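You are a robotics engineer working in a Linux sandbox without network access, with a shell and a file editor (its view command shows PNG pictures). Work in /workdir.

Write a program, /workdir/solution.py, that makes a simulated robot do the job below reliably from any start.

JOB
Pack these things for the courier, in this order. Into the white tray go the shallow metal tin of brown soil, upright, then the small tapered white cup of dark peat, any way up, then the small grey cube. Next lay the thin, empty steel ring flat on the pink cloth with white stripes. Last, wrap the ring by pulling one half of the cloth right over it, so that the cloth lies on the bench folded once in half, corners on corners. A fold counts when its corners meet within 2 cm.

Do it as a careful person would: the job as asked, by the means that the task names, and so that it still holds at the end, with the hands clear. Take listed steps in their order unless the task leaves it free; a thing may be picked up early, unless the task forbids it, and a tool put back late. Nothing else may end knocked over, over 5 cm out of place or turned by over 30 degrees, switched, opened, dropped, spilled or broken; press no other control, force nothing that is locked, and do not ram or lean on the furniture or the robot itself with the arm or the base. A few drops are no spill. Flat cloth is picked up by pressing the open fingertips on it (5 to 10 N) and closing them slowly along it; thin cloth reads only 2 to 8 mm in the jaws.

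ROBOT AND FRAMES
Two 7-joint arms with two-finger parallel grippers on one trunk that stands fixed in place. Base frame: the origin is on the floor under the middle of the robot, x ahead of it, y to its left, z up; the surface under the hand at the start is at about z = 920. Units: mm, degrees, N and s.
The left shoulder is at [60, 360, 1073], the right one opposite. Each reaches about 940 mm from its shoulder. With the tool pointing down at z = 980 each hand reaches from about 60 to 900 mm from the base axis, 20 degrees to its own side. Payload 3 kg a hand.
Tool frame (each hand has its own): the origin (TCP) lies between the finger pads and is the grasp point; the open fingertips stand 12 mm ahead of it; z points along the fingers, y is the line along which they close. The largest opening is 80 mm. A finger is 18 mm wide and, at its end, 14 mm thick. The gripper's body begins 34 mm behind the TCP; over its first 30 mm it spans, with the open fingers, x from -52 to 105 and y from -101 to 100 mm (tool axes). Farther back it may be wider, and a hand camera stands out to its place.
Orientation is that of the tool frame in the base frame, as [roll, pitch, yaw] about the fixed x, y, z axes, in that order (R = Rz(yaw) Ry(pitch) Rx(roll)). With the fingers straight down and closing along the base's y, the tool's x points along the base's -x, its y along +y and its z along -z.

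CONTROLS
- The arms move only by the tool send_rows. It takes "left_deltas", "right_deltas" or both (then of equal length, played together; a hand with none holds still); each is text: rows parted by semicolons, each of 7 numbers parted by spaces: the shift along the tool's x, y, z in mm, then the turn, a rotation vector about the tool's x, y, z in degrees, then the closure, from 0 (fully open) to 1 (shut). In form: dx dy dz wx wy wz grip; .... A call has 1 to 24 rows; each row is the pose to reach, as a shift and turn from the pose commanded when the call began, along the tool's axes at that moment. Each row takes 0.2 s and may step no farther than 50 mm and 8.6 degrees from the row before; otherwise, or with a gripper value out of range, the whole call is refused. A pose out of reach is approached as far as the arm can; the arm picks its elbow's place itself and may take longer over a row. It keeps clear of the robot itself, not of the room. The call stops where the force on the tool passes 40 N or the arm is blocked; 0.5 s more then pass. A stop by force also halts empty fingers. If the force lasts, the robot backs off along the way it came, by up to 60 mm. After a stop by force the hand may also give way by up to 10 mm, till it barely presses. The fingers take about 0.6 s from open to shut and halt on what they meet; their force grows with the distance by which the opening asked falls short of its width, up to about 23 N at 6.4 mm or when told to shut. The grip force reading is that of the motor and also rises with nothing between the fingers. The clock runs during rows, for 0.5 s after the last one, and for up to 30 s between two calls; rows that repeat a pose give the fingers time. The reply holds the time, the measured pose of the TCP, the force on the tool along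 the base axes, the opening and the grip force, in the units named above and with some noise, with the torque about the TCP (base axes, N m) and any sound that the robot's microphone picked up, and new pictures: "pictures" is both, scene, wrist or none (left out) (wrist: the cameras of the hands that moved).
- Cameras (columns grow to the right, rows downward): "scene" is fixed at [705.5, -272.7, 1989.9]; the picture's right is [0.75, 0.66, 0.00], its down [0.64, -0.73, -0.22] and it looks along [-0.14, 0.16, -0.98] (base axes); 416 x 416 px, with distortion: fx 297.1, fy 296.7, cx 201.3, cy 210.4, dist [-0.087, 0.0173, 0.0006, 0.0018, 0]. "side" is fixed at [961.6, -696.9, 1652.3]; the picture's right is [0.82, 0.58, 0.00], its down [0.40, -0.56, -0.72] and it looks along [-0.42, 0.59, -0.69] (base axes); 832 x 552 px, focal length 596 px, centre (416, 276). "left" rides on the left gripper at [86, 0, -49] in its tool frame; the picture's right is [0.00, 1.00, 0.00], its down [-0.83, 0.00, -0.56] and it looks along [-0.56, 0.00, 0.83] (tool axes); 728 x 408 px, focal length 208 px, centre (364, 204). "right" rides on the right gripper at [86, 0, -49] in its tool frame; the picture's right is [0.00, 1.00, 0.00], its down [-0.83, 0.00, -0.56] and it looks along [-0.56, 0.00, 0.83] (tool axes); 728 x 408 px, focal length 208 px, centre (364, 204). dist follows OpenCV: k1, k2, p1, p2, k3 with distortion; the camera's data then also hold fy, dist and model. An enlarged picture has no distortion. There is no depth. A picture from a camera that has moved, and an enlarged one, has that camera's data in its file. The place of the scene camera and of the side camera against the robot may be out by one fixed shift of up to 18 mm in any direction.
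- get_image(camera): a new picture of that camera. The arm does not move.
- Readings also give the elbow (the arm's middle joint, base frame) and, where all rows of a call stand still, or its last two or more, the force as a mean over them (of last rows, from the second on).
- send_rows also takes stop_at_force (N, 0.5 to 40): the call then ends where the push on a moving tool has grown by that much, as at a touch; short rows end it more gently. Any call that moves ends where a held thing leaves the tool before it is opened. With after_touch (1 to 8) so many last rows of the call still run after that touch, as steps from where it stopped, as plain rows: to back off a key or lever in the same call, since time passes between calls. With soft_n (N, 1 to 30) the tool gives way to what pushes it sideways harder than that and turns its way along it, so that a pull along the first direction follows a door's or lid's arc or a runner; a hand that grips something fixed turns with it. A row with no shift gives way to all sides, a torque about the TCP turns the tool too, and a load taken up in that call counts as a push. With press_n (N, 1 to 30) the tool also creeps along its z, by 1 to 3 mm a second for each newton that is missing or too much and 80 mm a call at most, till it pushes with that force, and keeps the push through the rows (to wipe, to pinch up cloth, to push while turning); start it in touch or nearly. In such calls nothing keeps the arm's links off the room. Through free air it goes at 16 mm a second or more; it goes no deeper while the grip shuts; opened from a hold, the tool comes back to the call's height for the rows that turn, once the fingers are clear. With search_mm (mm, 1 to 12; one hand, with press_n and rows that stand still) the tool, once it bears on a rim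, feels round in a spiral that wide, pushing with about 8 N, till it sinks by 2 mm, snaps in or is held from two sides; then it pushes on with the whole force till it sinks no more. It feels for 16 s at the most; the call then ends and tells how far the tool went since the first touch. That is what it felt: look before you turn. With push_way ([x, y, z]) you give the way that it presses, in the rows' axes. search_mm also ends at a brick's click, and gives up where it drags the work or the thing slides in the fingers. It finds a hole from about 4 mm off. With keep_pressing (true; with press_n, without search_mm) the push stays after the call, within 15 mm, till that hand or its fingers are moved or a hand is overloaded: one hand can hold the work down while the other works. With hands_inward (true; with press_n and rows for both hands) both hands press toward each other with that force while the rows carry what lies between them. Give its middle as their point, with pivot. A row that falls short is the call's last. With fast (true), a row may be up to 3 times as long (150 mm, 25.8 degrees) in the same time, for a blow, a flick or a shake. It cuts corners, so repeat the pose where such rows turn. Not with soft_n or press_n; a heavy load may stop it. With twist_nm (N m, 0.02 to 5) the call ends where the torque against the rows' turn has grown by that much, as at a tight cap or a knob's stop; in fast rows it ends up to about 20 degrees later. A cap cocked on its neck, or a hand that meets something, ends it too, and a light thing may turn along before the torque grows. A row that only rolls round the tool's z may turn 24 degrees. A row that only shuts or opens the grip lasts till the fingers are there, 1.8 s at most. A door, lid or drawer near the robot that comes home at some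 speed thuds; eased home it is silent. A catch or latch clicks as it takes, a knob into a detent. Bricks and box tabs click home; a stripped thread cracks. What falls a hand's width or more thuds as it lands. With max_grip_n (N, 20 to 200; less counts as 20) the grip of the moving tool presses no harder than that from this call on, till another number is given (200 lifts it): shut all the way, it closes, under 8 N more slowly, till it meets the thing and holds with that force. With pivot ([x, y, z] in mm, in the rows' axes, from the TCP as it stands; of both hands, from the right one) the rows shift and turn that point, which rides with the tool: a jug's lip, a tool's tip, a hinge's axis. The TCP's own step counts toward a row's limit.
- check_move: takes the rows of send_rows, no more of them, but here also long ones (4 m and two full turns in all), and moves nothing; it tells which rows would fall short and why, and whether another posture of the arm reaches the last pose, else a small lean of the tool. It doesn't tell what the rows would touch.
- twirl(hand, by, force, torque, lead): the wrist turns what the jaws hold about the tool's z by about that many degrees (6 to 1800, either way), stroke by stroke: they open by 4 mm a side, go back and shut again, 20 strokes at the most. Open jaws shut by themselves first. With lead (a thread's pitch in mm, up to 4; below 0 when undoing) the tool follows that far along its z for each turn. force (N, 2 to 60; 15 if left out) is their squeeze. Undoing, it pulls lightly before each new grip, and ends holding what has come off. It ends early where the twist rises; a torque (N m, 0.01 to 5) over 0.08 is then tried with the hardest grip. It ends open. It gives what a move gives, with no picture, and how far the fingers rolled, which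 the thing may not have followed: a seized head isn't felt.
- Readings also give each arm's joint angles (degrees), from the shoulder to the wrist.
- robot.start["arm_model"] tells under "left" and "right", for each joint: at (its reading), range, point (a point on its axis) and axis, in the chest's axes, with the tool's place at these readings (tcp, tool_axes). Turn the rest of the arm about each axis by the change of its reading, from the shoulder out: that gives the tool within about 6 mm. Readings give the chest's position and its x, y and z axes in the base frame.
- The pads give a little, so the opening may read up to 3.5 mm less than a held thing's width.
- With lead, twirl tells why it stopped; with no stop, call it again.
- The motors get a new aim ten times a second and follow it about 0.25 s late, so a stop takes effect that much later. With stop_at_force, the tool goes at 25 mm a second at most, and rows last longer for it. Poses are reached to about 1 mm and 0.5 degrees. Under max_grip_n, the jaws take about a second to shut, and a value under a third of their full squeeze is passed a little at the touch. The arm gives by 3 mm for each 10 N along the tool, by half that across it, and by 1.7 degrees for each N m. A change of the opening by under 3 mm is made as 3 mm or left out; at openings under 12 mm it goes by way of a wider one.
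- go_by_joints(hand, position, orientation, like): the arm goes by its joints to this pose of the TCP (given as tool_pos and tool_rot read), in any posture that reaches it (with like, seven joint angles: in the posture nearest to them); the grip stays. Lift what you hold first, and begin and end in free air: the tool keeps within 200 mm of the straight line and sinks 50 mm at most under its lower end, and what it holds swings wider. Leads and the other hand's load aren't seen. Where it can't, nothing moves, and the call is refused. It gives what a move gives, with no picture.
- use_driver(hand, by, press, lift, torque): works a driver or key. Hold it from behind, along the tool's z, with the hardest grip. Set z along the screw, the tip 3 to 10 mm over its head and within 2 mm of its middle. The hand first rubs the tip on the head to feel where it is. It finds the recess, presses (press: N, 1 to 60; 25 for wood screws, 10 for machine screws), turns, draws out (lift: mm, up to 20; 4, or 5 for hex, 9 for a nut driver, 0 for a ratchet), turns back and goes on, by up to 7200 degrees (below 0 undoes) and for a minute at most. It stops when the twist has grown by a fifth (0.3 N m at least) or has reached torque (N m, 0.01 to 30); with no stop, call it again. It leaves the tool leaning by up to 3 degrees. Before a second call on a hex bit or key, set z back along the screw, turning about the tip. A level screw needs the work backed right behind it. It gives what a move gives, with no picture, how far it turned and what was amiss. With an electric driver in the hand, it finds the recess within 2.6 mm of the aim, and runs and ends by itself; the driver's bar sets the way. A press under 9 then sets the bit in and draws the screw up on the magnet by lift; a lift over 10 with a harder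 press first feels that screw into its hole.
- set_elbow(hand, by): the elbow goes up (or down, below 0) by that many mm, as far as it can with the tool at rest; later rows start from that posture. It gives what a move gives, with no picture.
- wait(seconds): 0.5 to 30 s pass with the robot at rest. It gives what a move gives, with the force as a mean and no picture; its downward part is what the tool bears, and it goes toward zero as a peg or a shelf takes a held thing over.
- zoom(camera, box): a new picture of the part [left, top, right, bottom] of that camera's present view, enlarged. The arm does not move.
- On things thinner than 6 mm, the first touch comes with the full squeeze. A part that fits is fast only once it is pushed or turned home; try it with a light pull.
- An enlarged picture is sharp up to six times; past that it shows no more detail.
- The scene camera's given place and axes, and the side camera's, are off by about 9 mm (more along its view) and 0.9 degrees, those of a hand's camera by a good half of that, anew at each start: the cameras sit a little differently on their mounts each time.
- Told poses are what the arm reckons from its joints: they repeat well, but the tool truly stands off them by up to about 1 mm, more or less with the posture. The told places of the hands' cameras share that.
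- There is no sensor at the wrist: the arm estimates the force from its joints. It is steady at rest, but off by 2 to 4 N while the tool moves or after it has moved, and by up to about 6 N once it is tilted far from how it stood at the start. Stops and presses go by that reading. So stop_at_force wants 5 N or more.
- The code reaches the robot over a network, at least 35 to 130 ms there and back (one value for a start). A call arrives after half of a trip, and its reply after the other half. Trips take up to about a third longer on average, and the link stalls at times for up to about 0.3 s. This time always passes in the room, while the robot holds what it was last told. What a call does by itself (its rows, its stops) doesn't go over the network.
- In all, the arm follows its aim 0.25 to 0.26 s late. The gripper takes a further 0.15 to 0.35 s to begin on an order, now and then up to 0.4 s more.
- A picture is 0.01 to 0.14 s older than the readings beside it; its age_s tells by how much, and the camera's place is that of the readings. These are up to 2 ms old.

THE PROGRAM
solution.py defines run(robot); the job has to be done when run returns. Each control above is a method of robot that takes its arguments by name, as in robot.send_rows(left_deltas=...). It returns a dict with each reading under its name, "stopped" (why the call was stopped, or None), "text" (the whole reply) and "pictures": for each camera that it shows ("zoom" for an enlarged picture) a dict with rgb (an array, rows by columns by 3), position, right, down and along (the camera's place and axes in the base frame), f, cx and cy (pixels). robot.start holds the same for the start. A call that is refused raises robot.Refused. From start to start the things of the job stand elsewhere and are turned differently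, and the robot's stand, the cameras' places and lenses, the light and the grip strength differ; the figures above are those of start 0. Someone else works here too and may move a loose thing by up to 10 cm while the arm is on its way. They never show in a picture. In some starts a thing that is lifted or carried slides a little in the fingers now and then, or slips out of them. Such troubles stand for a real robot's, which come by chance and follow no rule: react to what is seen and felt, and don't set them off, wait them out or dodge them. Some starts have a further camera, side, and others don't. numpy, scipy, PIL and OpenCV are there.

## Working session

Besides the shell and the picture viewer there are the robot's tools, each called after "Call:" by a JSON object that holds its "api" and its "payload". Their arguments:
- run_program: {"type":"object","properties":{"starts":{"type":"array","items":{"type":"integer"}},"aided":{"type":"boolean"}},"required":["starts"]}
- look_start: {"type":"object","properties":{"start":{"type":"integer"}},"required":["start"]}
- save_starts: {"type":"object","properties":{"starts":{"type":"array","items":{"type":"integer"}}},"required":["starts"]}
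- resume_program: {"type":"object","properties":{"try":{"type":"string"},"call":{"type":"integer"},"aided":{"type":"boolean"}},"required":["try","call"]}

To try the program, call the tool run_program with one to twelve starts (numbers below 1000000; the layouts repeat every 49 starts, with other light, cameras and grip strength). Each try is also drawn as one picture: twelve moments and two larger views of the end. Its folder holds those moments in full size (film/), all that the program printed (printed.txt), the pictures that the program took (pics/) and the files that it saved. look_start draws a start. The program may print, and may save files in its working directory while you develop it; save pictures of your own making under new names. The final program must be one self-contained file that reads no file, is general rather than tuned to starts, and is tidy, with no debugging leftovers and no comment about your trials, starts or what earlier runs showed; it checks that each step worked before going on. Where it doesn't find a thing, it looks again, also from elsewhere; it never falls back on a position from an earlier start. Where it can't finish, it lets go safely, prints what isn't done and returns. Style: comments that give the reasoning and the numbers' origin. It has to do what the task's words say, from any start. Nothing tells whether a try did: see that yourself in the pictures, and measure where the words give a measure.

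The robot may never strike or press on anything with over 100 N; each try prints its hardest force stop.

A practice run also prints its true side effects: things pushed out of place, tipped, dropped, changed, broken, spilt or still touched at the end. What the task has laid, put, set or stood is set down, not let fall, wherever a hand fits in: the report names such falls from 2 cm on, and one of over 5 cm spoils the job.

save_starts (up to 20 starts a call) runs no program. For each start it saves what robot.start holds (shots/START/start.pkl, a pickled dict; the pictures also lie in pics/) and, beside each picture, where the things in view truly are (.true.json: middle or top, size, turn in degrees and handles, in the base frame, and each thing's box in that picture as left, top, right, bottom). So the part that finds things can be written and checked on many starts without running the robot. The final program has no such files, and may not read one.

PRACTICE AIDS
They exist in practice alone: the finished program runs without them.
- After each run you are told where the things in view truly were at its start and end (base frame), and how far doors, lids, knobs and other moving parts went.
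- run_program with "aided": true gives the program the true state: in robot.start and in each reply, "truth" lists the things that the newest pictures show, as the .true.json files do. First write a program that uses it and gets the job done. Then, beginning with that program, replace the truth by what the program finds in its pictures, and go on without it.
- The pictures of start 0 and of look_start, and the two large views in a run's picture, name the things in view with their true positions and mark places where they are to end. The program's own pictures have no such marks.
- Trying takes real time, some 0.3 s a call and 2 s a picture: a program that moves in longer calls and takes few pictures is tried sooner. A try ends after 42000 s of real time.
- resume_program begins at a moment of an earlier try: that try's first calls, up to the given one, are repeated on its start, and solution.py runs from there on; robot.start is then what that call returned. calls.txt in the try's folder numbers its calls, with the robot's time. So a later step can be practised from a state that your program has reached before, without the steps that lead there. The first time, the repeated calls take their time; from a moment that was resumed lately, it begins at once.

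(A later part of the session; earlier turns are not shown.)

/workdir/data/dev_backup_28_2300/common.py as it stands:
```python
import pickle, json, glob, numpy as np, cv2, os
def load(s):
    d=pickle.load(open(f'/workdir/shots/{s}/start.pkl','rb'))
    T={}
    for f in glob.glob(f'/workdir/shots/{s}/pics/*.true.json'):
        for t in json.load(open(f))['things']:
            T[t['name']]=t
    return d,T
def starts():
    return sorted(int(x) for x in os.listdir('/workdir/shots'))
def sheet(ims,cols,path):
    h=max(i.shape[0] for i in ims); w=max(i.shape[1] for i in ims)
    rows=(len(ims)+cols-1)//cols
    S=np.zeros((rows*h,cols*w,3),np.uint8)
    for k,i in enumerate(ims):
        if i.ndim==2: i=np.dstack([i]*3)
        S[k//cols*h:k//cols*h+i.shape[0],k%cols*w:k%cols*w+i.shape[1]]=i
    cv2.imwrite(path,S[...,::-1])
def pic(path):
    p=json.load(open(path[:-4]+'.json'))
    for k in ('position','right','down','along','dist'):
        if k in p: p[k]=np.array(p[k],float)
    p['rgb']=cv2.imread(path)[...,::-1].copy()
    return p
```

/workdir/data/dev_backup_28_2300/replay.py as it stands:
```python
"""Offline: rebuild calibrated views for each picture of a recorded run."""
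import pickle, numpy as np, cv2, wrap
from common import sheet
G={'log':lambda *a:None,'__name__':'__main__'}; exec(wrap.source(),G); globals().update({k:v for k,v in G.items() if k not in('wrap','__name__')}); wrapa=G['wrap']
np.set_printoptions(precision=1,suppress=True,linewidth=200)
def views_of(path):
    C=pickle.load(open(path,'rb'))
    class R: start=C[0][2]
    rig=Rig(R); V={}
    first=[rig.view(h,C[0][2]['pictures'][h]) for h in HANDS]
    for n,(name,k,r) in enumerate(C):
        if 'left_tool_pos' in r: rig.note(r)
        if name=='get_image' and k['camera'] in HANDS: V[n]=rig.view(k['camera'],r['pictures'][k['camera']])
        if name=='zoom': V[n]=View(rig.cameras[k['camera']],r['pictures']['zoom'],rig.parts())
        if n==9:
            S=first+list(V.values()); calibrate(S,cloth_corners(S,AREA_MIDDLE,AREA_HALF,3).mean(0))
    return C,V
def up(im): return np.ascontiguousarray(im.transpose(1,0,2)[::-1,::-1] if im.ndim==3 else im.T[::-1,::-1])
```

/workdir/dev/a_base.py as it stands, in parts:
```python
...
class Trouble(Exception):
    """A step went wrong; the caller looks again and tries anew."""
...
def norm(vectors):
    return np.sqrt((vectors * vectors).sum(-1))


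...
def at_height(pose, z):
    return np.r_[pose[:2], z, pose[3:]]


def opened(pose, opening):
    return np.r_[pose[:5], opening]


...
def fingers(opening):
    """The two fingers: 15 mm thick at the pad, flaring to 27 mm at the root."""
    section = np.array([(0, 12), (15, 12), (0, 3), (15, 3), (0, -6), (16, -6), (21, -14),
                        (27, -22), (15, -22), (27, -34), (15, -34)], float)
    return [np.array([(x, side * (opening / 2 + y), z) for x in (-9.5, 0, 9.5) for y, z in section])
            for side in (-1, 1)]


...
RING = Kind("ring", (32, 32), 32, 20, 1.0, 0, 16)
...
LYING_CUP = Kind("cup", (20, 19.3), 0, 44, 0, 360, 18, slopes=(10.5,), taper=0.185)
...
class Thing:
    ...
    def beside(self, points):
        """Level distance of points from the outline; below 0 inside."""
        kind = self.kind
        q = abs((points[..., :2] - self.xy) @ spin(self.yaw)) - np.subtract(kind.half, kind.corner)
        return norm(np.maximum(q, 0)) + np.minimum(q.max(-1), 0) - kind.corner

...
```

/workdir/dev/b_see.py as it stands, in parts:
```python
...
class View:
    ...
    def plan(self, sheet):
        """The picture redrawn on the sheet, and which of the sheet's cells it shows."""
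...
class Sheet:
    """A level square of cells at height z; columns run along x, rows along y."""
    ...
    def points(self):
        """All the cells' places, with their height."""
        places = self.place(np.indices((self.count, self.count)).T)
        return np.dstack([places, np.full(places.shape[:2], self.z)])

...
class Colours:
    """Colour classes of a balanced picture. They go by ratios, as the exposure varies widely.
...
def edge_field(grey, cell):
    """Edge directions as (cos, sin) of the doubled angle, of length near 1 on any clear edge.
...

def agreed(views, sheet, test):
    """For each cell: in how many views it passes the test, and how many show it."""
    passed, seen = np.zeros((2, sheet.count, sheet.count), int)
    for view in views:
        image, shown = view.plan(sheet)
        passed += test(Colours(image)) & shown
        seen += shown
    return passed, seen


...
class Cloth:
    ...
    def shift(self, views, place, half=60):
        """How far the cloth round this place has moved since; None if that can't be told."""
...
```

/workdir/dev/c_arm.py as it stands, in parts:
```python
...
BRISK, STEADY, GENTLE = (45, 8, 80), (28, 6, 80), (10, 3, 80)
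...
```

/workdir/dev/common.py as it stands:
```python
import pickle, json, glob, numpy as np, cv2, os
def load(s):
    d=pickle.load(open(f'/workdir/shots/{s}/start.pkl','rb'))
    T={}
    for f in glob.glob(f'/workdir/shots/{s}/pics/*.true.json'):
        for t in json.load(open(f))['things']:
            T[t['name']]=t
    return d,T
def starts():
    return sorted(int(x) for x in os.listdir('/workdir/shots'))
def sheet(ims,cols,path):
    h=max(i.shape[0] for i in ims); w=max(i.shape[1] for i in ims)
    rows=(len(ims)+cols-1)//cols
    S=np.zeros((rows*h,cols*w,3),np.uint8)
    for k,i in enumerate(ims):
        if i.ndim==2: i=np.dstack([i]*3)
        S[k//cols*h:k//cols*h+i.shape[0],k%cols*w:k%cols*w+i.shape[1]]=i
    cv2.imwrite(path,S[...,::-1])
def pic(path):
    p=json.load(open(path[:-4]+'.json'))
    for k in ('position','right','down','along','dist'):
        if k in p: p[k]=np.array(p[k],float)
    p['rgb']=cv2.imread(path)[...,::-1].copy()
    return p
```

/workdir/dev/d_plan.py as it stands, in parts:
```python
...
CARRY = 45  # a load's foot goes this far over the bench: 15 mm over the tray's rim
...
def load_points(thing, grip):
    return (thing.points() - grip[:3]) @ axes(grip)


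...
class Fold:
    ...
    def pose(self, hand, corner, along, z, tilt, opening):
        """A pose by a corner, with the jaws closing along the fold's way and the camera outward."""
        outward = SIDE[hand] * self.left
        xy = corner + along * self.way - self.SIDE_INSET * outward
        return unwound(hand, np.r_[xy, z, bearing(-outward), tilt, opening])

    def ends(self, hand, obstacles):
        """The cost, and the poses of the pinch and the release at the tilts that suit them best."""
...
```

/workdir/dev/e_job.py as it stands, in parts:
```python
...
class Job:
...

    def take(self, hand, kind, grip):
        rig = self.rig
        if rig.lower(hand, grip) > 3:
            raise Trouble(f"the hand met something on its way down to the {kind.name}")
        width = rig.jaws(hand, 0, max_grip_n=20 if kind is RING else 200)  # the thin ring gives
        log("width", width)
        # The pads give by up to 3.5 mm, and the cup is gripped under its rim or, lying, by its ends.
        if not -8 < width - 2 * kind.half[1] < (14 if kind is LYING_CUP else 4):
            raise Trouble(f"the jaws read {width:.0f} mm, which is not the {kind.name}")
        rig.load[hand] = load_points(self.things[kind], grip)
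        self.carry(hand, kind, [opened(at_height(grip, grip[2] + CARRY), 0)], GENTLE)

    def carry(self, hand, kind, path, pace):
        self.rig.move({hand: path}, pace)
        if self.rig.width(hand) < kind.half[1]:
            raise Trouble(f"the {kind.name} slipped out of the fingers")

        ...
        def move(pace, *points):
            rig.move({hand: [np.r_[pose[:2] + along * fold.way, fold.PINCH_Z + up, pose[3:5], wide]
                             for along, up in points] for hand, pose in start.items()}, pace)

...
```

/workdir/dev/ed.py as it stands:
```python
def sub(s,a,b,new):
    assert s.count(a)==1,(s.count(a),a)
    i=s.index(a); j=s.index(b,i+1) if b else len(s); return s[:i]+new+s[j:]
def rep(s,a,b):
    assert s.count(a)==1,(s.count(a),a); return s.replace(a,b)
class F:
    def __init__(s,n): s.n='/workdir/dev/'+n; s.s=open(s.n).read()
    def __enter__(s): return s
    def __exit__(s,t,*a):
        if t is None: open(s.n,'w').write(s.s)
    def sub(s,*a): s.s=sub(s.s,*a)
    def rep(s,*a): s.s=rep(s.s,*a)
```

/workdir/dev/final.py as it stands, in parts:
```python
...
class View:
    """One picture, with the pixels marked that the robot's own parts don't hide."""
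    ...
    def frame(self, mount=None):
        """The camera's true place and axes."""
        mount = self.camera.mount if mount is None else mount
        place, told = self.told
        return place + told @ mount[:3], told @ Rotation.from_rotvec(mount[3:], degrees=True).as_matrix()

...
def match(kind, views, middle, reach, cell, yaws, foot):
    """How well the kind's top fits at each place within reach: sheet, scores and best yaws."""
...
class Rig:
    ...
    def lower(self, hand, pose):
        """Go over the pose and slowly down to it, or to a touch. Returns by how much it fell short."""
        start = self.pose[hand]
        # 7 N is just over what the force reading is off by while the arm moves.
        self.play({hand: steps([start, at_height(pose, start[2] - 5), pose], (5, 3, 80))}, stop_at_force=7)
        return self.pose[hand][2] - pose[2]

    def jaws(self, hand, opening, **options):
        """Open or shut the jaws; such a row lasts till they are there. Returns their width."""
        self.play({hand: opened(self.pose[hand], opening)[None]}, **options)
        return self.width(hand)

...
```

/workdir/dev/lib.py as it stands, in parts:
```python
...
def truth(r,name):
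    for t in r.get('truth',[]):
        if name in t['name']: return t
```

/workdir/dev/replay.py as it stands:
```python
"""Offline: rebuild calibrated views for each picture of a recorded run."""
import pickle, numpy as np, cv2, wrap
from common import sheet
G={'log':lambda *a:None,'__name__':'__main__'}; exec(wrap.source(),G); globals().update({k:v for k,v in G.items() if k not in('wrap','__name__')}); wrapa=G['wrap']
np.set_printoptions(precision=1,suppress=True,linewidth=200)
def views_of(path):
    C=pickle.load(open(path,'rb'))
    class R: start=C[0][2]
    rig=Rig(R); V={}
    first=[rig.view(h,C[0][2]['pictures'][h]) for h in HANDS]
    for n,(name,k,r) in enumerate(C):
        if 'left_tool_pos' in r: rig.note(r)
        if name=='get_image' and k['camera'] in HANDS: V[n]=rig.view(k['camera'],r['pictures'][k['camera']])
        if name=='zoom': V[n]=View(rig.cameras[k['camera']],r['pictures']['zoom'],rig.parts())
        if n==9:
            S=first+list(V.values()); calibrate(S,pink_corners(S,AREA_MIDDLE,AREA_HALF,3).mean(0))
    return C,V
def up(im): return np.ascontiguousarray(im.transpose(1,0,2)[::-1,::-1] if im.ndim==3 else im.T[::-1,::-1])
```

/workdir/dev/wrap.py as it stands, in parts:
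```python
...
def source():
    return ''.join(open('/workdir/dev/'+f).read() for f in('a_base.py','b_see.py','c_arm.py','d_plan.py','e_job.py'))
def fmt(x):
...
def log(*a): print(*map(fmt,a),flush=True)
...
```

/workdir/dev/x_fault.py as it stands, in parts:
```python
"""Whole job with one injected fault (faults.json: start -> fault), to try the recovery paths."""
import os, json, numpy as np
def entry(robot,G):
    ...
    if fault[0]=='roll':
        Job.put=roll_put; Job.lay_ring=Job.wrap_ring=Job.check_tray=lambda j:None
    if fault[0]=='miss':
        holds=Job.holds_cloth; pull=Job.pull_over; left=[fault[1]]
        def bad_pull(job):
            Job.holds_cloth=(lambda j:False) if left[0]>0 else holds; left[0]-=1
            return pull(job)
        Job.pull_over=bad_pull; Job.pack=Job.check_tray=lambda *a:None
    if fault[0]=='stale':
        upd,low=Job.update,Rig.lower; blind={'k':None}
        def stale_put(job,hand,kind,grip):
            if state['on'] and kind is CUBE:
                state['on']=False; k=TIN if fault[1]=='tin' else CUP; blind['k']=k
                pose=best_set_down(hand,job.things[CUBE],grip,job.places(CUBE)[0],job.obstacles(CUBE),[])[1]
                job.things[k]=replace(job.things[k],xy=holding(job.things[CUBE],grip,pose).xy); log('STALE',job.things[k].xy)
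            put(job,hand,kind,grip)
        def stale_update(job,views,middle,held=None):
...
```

View /tmp/b.png

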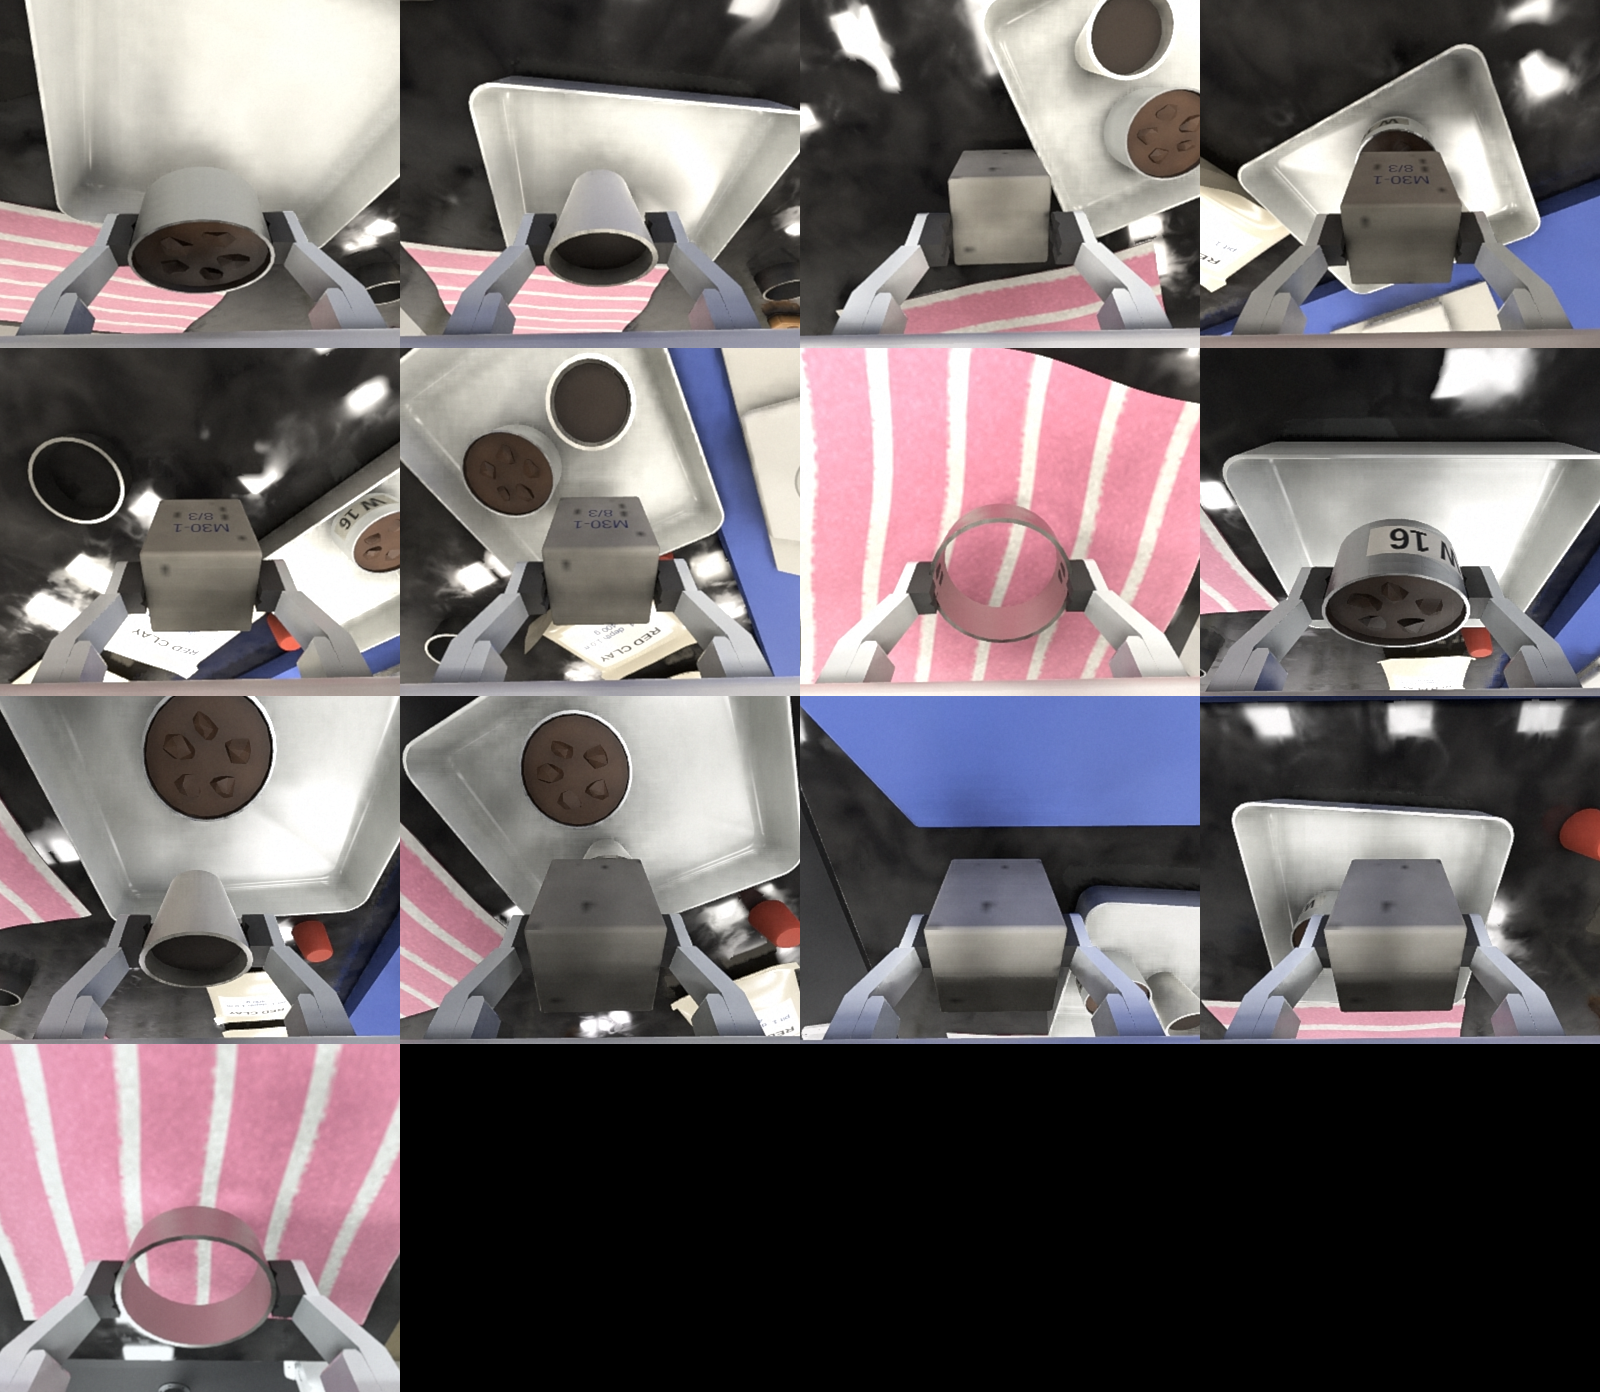

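```bash
cd /workdir/dev; ls ../runs/*/calls.pkl | wc -l; nproc; cat > t_sag.py <<'E'
import sys,glob,pickle,time
from replay import *
N={'wet soil tin':TIN,'peat crucible':CUP,'test mortar cube':CUBE,'specimen ring':RING}
def job(path):
    try: C,V=views_of(path)
    except Exception as e: return []
    out=[]; last=None; truth={}; done=set()
    for i,(n,k,r) in enumerate(C):
        if 'left_grasp_force' in r: last=r
        for t in r.get('truth',[]):
            if t['name'] in N and 'centre' in t: truth[t['name']]=t
        if n=='get_image' and k['camera'] in HANDS and last[k['camera']+'_grasp_force']>10 and last[k['camera']+'_grip_width']>20 and truth:
            h=k['camera']; p=np.array(last[h+'_tool_pos']); name=min(truth,key=lambda m:norm(np.array(truth[m]['centre'])-p)); t=truth[name]; kind=N[name]
            if (t.get('tilt') or 0)>10 or name in done: continue
            done.add(name)
            thing=Thing(kind,np.array(t['centre'][:2],float),t.get('yaw') or 0,t['centre'][2]-kind.height/2)
            v=V[i]; out.append((path.split('/')[-2],i,kind.name,thing.xy,thing.yaw,thing.foot,p[2]-thing.foot,v.rgb,v.open,v.lens,v.frame()))
    return out
if __name__=='__main__':
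    from multiprocessing import Pool
    P=sorted(p for p in glob.glob('/workdir/runs/*/calls.pkl') if int(p.split('runs/')[1][:3]) in(33,34,39,40,41,42,43,56,57))
    print(len(P))
    with Pool(4) as pool: R=sum(pool.map(job,P),[])
    for j in range(0,len(R),30): pickle.dump(R[j:j+30],open('/tmp/held_%d.pkl'%j,'wb'))
    print(len(R))
E
time python t_sag.py
```

```text
263
2
93
368
real	1m57.570s
user	3m40.367s
sys	0m6.623s
```

```bash
cd /workdir/dev; cat > t_sag2.py <<'E'
import sys,glob,pickle,time
from replay import *
K={k.name:k for k in(TIN,CUP,CUBE,RING)}
def view(rgb,op,lens,frame):
    v=View.__new__(View); v.rgb,v.open,v.lens=rgb,op,lens; v.frame=lambda m=None:frame; return v
drops=np.arange(-4,33,2)
res=[]
t=time.time()
for f in sorted(glob.glob('/tmp/held_*.pkl')):
    for run,i,name,xy,yaw,foot,grip,rgb,op,lens,frame in pickle.load(open(f,'rb')):
        v=view(rgb,op,lens,frame); kind=K[name]
        s=np.array([match(kind,[v],xy,3,1.0,[yaw],foot-d)[1].max() for d in drops])
        res.append((run,i,name,grip,s))
print((time.time()-t)/len(res))
pickle.dump(res,open('/tmp/sag.pkl','wb'))
np.set_printoptions(precision=2)
for name in K:
    S=np.array([r[4] for r in res if r[2]==name]); a=S[:,drops<=6].max(1); b=S[:,drops>=10].max(1)
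    print(name,len(S),'near',np.percentile(a,[0,5,25,50,100]),'far',np.percentile(b,[0,50,95,100]),'wrong',(b>a).sum(), np.bincount((drops[S.argmax(1)]+4)//2))
    for r,x,y in zip([r for r in res if r[2]==name],a,b):
        if y>0.8*x: print('   ',r[:3],round(r[3]),x.round(2),y.round(2),drops[r[4].argmax()])
print([r for r in res if r[0]=='057_start50' and r[2]=='cube'])
E
python t_sag2.py
```

```text
0.10907496058422586
tin 92 near [0.   0.   0.05 0.16 0.59] far [0.   0.03 0.22 0.32] wrong 9 [ 3  4 54 19  3  0  0  3  1  1  1  1  1  0  0  1]
    ('033_start494', 20, 'tin') 20 0.0 0.0 10
    ('040_start784', 20, 'tin') 19 -0.0 0.0 14
    ('040_start788', 20, 'tin') 19 0.0 0.0 20
    ('042_start815', 20, 'tin') 19 0.06 0.05 0
    ('034_start539', 20, 'tin') 21 0.0 0.0 10
    ('034_start543', 20, 'tin') 20 0.0 0.0 12
    ('043_start833', 20, 'tin') 20 0.0 0.0 10
    ('043_start837', 20, 'tin') 19 0.0 0.0 18
    ('057_start53', 20, 'tin') 20 0.0 0.0 26
    ('034_start592', 20, 'tin') 20 -0.0 0.0 16
cup 93 near [0.42 0.45 0.49 0.51 0.58] far [0.   0.12 0.28 0.4 ] wrong 0 [ 0 20 60 13]
    ('043_start837', 37, 'cup') 31 0.43 0.4 -2
cube 91 near [0.   0.04 0.11 0.17 0.48] far [0.   0.14 0.22 0.29] wrong 29 [ 1  8 26 16  7  3  1  1  4  4  0  2  0  2  3  1  1  4  7]
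    ('033_start491', 63, 'cube') 35 0.16 0.19 30
    ('033_start493', 54, 'cube') 35 0.1 0.18 30
    ('033_start497', 55, 'cube') 35 0.03 0.09 22
    ('033_start499', 54, 'cube') 35 0.09 0.12 24
    ('039_start714', 60, 'cube') 34 0.05 0.08 32
    ('040_start785', 54, 'cube') 35 0.05 0.21 32
    ('040_start786', 60, 'cube') 35 0.01 0.04 24
    ('040_start790', 54, 'cube') 35 0.17 0.2 14
    ('040_start791', 55, 'cube') 35 0.04 0.09 32
    ('040_start792', 59, 'cube') 35 0.07 0.18 24
    ('040_start794', 54, 'cube') 36 0.16 0.22 32
    ('040_start795', 55, 'cube') 35 0.19 0.19 12
    ('041_start792', 54, 'cube') 35 0.03 0.21 26
    ('041_start798', 54, 'cube') 36 0.2 0.19 2
    ('041_start799', 55, 'cube') 35 0.19 0.24 10
    ('041_start801', 59, 'cube') 35 0.11 0.13 12
    ('041_start802', 59, 'cube') 35 0.11 0.16 22
    ('041_start804', 60, 'cube') 34 0.19 0.17 2
    ('041_start807', 54, 'cube') 35 0.14 0.15 14
    ('042_start809', 75, 'cube') 34 0.08 0.1 12
    ('042_start814', 55, 'cube') 34 0.13 0.17 12
    ('042_start816', 54, 'cube') 36 0.17 0.14 0
    ('042_start817', 54, 'cube') 35 0.11 0.1 4
    ('043_start820', 54, 'cube') 35 0.15 0.14 0
    ('043_start822', 57, 'cube') 34 0.16 0.16 8
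    ('033_start501', 55, 'cube') 36 0.21 0.17 6
    ('033_start505', 55, 'cube') 34 0.19 0.17 4
    ('034_start550', 71, 'cube') 36 0.26 0.22 4
    ('043_start834', 54, 'cube') 34 0.11 0.26 28
    ('043_start835', 54, 'cube') 34 0.12 0.21 30
    ('043_start849', 70, 'cube') 35 0.0 0.05 32
    ('056_start913', 55, 'cube') 35 0.18 0.17 2
    ('056_start914', 55, 'cube') 35 0.12 0.11 0
    ('056_start920', 57, 'cube') 34 0.0 0.04 32
    ('057_start63', 55, 'cube') 35 0.12 0.11 0
    ('057_start68', 55, 'cube') 35 0.13 0.15 18
    ('057_start87', 58, 'cube') 35 0.15 0.19 18
    ('034_start551', 54, 'cube') 34 0.12 0.13 14
    ('034_start592', 55, 'cube') 36 0.2 0.16 6
    ('034_start600', 54, 'cube') 34 0.09 0.14 14
    ('039_start689', 54, 'cube') 35 0.1 0.12 30
    ('039_start695', 54, 'cube') 34 0.06 0.1 32
ring 92 near [0.33 0.37 0.42 0.44 0.53] far [0.38 0.57 0.62 0.65] wrong 89 [ 0  1  2  0  0  0  0  0  0  0  0 10 63 13  2  1]
    ('033_start490', 88, 'ring') 15 0.44 0.58 22
    ('033_start491', 82, 'ring') 20 0.37 0.44 22
    ('033_start493', 72, 'ring') 17 0.42 0.56 20
    ('033_start494', 73, 'ring') 16 0.48 0.62 20
    ('033_start495', 73, 'ring') 16 0.46 0.57 22
    ('033_start497', 73, 'ring') 16 0.43 0.55 20
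    ('033_start499', 72, 'ring') 19 0.42 0.45 26
    ('039_start713', 73, 'ring') 17 0.46 0.57 18
    ('039_start714', 78, 'ring') 18 0.52 0.54 20
    ('039_start715', 91, 'ring') 16 0.36 0.54 20
    ('039_start720', 128, 'ring') 16 0.45 0.56 20
    ('039_start762', 73, 'ring') 16 0.44 0.56 20
    ('040_start769', 85, 'ring') 16 0.45 0.52 18
    ('040_start784', 72, 'ring') 16 0.42 0.58 18
    ('040_start785', 73, 'ring') 18 0.33 0.41 22
    ('040_start786', 78, 'ring') 19 0.45 0.57 22
    ('040_start788', 73, 'ring') 16 0.46 0.62 20
    ('040_start789', 72, 'ring') 17 0.44 0.58 20
    ('040_start790', 72, 'ring') 18 0.45 0.52 20
    ('040_start791', 73, 'ring') 17 0.45 0.59 18
    ('040_start792', 77, 'ring') 16 0.42 0.53 20
    ('040_start794', 72, 'ring') 18 0.46 0.51 20
    ('040_start795', 73, 'ring') 17 0.46 0.49 20
    ('040_start796', 72, 'ring') 16 0.4 0.55 22
    ('041_start792', 72, 'ring') 17 0.43 0.56 20
    ('041_start797', 72, 'ring') 18 0.53 0.6 22
    ('041_start798', 72, 'ring') 18 0.49 0.54 20
    ('041_start799', 73, 'ring') 16 0.46 0.58 20
    ('041_start800', 77, 'ring') 16 0.4 0.57 20
    ('041_start801', 77, 'ring') 17 0.43 0.56 20
    ('041_start802', 77, 'ring') 16 0.39 0.57 20
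    ('041_start803', 72, 'ring') 19 0.38 0.56 20
    ('041_start804', 94, 'ring') 20 0.39 0.62 24
    ('041_start805', 82, 'ring') 17 0.42 0.41 0
    ('041_start806', 72, 'ring') 16 0.42 0.6 18
    ('041_start807', 72, 'ring') 19 0.46 0.39 -2
    ('042_start808', 90, 'ring') 16 0.39 0.56 20
    ('042_start809', 93, 'ring') 17 0.43 0.56 20
    ('042_start810', 72, 'ring') 18 0.49 0.6 20
    ('042_start811', 89, 'ring') 16 0.4 0.53 18
    ('042_start812', 73, 'ring') 18 0.49 0.55 20
    ('042_start813', 72, 'ring') 18 0.47 0.48 20
    ('042_start814', 73, 'ring') 17 0.44 0.65 20
    ('042_start815', 72, 'ring') 18 0.49 0.63 20
    ('042_start816', 90, 'ring') 16 0.46 0.61 20
    ('042_start817', 72, 'ring') 20 0.35 0.41 20
    ('042_start818', 91, 'ring') 16 0.46 0.59 20
    ('042_start819', 72, 'ring') 16 0.44 0.57 20
    ('043_start820', 72, 'ring') 19 0.44 0.58 22
    ('043_start821', 106, 'ring') 20 0.45 0.56 20
    ('043_start822', 75, 'ring') 16 0.39 0.56 18
    ('043_start823', 72, 'ring') 19 0.41 0.46 20
    ('033_start501', 81, 'ring') 17 0.46 0.49 20
    ('033_start502', 77, 'ring') 16 0.42 0.56 22
    ('033_start505', 73, 'ring') 16 0.47 0.59 18
    ('033_start506', 73, 'ring') 16 0.47 0.62 20
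    ('033_start509', 72, 'ring') 19 0.46 0.53 20
    ('034_start539', 72, 'ring') 16 0.44 0.62 20
    ('034_start543', 73, 'ring') 16 0.46 0.6 20
    ('034_start550', 89, 'ring') 18 0.43 0.49 20
    ('043_start833', 72, 'ring') 16 0.47 0.58 22
    ('043_start834', 73, 'ring') 19 0.38 0.41 22
    ('043_start835', 108, 'ring') 16 0.41 0.58 20
    ('043_start837', 78, 'ring') 16 0.42 0.59 20
    ('043_start844', 73, 'ring') 18 0.45 0.47 20
    ('043_start845', 72, 'ring') 16 0.44 0.6 20
    ('043_start849', 88, 'ring') 15 0.46 0.6 20
    ('043_start868', 72, 'ring') 16 0.44 0.59 18
    ('056_start913', 73, 'ring') 17 0.49 0.61 20
    ('056_start914', 73, 'ring') 20 0.34 0.58 20
    ('056_start920', 75, 'ring') 15 0.44 0.56 20
    ('057_start50', 111, 'ring') 19 0.37 0.38 20
    ('057_start53', 86, 'ring') 17 0.45 0.57 20
    ('057_start63', 83, 'ring') 17 0.48 0.55 20
    ('057_start68', 83, 'ring') 18 0.39 0.5 22
    ('057_start76', 86, 'ring') 17 0.38 0.61 20
    ('057_start87', 88, 'ring') 16 0.47 0.6 20
    ('034_start551', 72, 'ring') 16 0.42 0.59 20
    ('034_start555', 72, 'ring') 16 0.45 0.6 20
    ('034_start574', 90, 'ring') 16 0.43 0.6 20
    ('034_start577', 75, 'ring') 16 0.48 0.61 20
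    ('034_start588', 72, 'ring') 17 0.45 0.62 20
    ('034_start592', 73, 'ring') 17 0.46 0.6 18
    ('034_start599', 91, 'ring') 16 0.47 0.52 22
    ('034_start600', 72, 'ring') 16 0.43 0.59 20
    ('034_start623', 72, 'ring') 16 0.45 0.59 20
    ('039_start689', 72, 'ring') 15 0.4 0.53 20
    ('039_start695', 72, 'ring') 20 0.44 0.48 24
    ('039_start701', 89, 'ring') 15 0.46 0.59 20
    ('039_start702', 72, 'ring') 16 0.48 0.62 20
    ('039_start707', 72, 'ring') 18 0.44 0.42 0
    ('039_start710', 82, 'ring') 18 0.43 0.51 20
[('057_start50', 55, 'cube', np.float64(60.89999999999998), array([0.33, 0.41, 0.46, 0.48, 0.45, 0.38, 0.31, 0.29, 0.24, 0.17, 0.14, 0.12, 0.11, 0.11, 0.09, 0.09, 0.1 , 0.13, 0.15], dtype=float32))]
```

```bash
cd /workdir/dev; PYTHONPATH=. python - <<'E'
from ed import F
with F('b_see.py') as f:
    f.rep('''def agreed(views, sheet, test):''','''def sag(before, after, thing, lift):
    """How far a thing slid down in the fingers in this lift: the drop at which its top looks most as it did."""
    def top(shift):
        return Sheet(thing.xy + shift[:2], 36, thing.foot + thing.kind.height + shift[2], 1.0)

    def edges(view, shift):
        field = edge_field(Colours(view.plan(top(shift))[0]).grey, 1.0)[within]
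        return field / (np.linalg.norm(field) + 1e-9)

    rest = np.zeros(3)
    within = before.plan(top(rest))[1] & (thing.beside(top(rest).points()) < 3)
    first = edges(before, rest)
    # At 30 mm even the cube would have left the fingertips.
    scores = [(first * edges(after, lift - (0, 0, drop))).sum() for drop in range(30)]
    log("sag", thing.kind.name, np.argmax(scores), max(scores[:8]), max(scores[8:]))
    return np.argmax(scores)


def agreed(views, sheet, test):''')
with F('e_job.py') as f:
    f.sub('''    def take(self, hand, kind, grip):''','''    def carry(self''','''    def lift(self, hand, kind, grip):
        """Grip the thing and lift it. Returns by how much it then hangs lower than it should."""
        rig, thing = self.rig, self.things[kind]
        if rig.lower(hand, grip) > 3:
            raise Trouble(f"the hand met something on its way down to the {kind.name}")
        width = rig.jaws(hand, 0, max_grip_n=20 if kind is RING else 200)  # the thin ring gives
        log("width", width)
        # The pads give by up to 3.5 mm, and the cup is gripped under its rim or, lying, by its ends.
        if not -8 < width - 2 * kind.half[1] < (14 if kind is LYING_CUP else 4):
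            raise Trouble(f"the jaws read {width:.0f} mm, which is not the {kind.name}")
        before, start = rig.view(hand), rig.pose[hand][:3]
        rig.load[hand] = load_points(thing, grip)
        self.carry(hand, kind, [opened(at_height(grip, grip[2] + CARRY), 0)], GENTLE)
        return sag(before, rig.view(hand), thing, rig.pose[hand][:3] - start)

    def take(self, hand, kind, grip):
        """Lift the thing, and again if it slides: it would drag the tray along, which it clears by only 15 mm."""
        rig = self.rig
        for spare in (2, 1, 0):
            if self.lift(hand, kind, grip) < 8 or not spare:
                return
            print(f"Gripping anew: the {kind.name} has slid down in the fingers.")
            rig.lower(hand, opened(grip, 0))
            rig.jaws(hand, grip[5], max_grip_n=200)
            rig.load[hand] = None

''')
with F('x_fault.py') as f:
    f.rep('''    if fault[0]=='stale':''','''    if fault[0]=='slide':
        carry=Job.carry; todo=dict(fault[1])
        def bad_carry(job,hand,kind,path,pace):
            s=todo.pop(kind.name,0); rig=job.rig
            if s:
                rig.jaws(hand,rig.width(hand)+8); rig.move({hand:[at_height(rig.pose[hand],rig.pose[hand][2]+s)]},GENTLE); rig.jaws(hand,0); log('SLID',s)
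            carry(job,hand,kind,path,pace)
        Job.carry=bad_carry
    if fault[0]=='stale':''')
import json
S=lambda *a:["slide",dict(zip(("tin","cup","cube","ring"),a))]
json.dump({"50":S(16,16,24,11),"60":S(11,11,12,0),"63":S(5,5,18,5),"57":S(18,18,5,0),"65":S(14,0,22,12),"83":S(0,14,15,0),"76":S(12,18,25,0),"84":S(17,12,10,10)},open('faults.json','w'))
E
python wrap.py; for s in 87 63 53 68 76; do echo == $s; awk '/STALE/,/Done: the cube/' ../runs/057_start$s/log.txt | grep "^put\|^short\|STALE\|Trying"; done; python t_bias.py | grep "^57"
```

```text
frozen
== 87
STALE [815.7  62.1]
put [ 739.4   46.6  959.  -206.1   20.    60. ]
short 29.30
put [ 821.4   67.7  959.  -146.1   20.    60. ]
short 1.40
== 63
STALE [632.6 268.5]
put [643.6 186.1 959.  -30.5  10.   60. ]
short 41.10
put [632.6 268.5 959.  -90.5  10.   60. ]
short 0.90
== 53
STALE [816.7  30.2]
put [ 757.2  -25.5  959.  -133.1   20.    60. ]
short 41.70
put [ 816.6   29.9  959.  -178.1   20.    60. ]
short 1.40
== 68
STALE [682.9 126.7]
put [619.9  69.8 959.  -89.2  20.   60. ]
short 29.20
put [682.9 126.6 959.   15.8  20.   60. ]
short 1.00
== 76
STALE [592.7 111.5]
put [531.5  38.6 959.   -2.4 -10.   60. ]
short 29.10
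put [601.1 120.5 959.  -92.4 -10.   60. ]
short 0.90
57 50/ 1 [10. -0.] [12. -7.  8. -3.  0.  3.]
57 53/ 1 [-7. -7.] [ 6.  2.  1.  0. -6.  4.]
57 63/ 1 [-10.   0.] [-7. -3.  4.  5. -3.  5.]
57 68/ 1 [-10.   0.] [-8. -4.  3.  0. -1.  6.]
57 76/ 2 [-10.   0.] [  1. -11.   2.  -4.   7.   7.]
57 87/ 1 [-7. -7.] [ 6. -0.  4. -7. -3.  9.]
```

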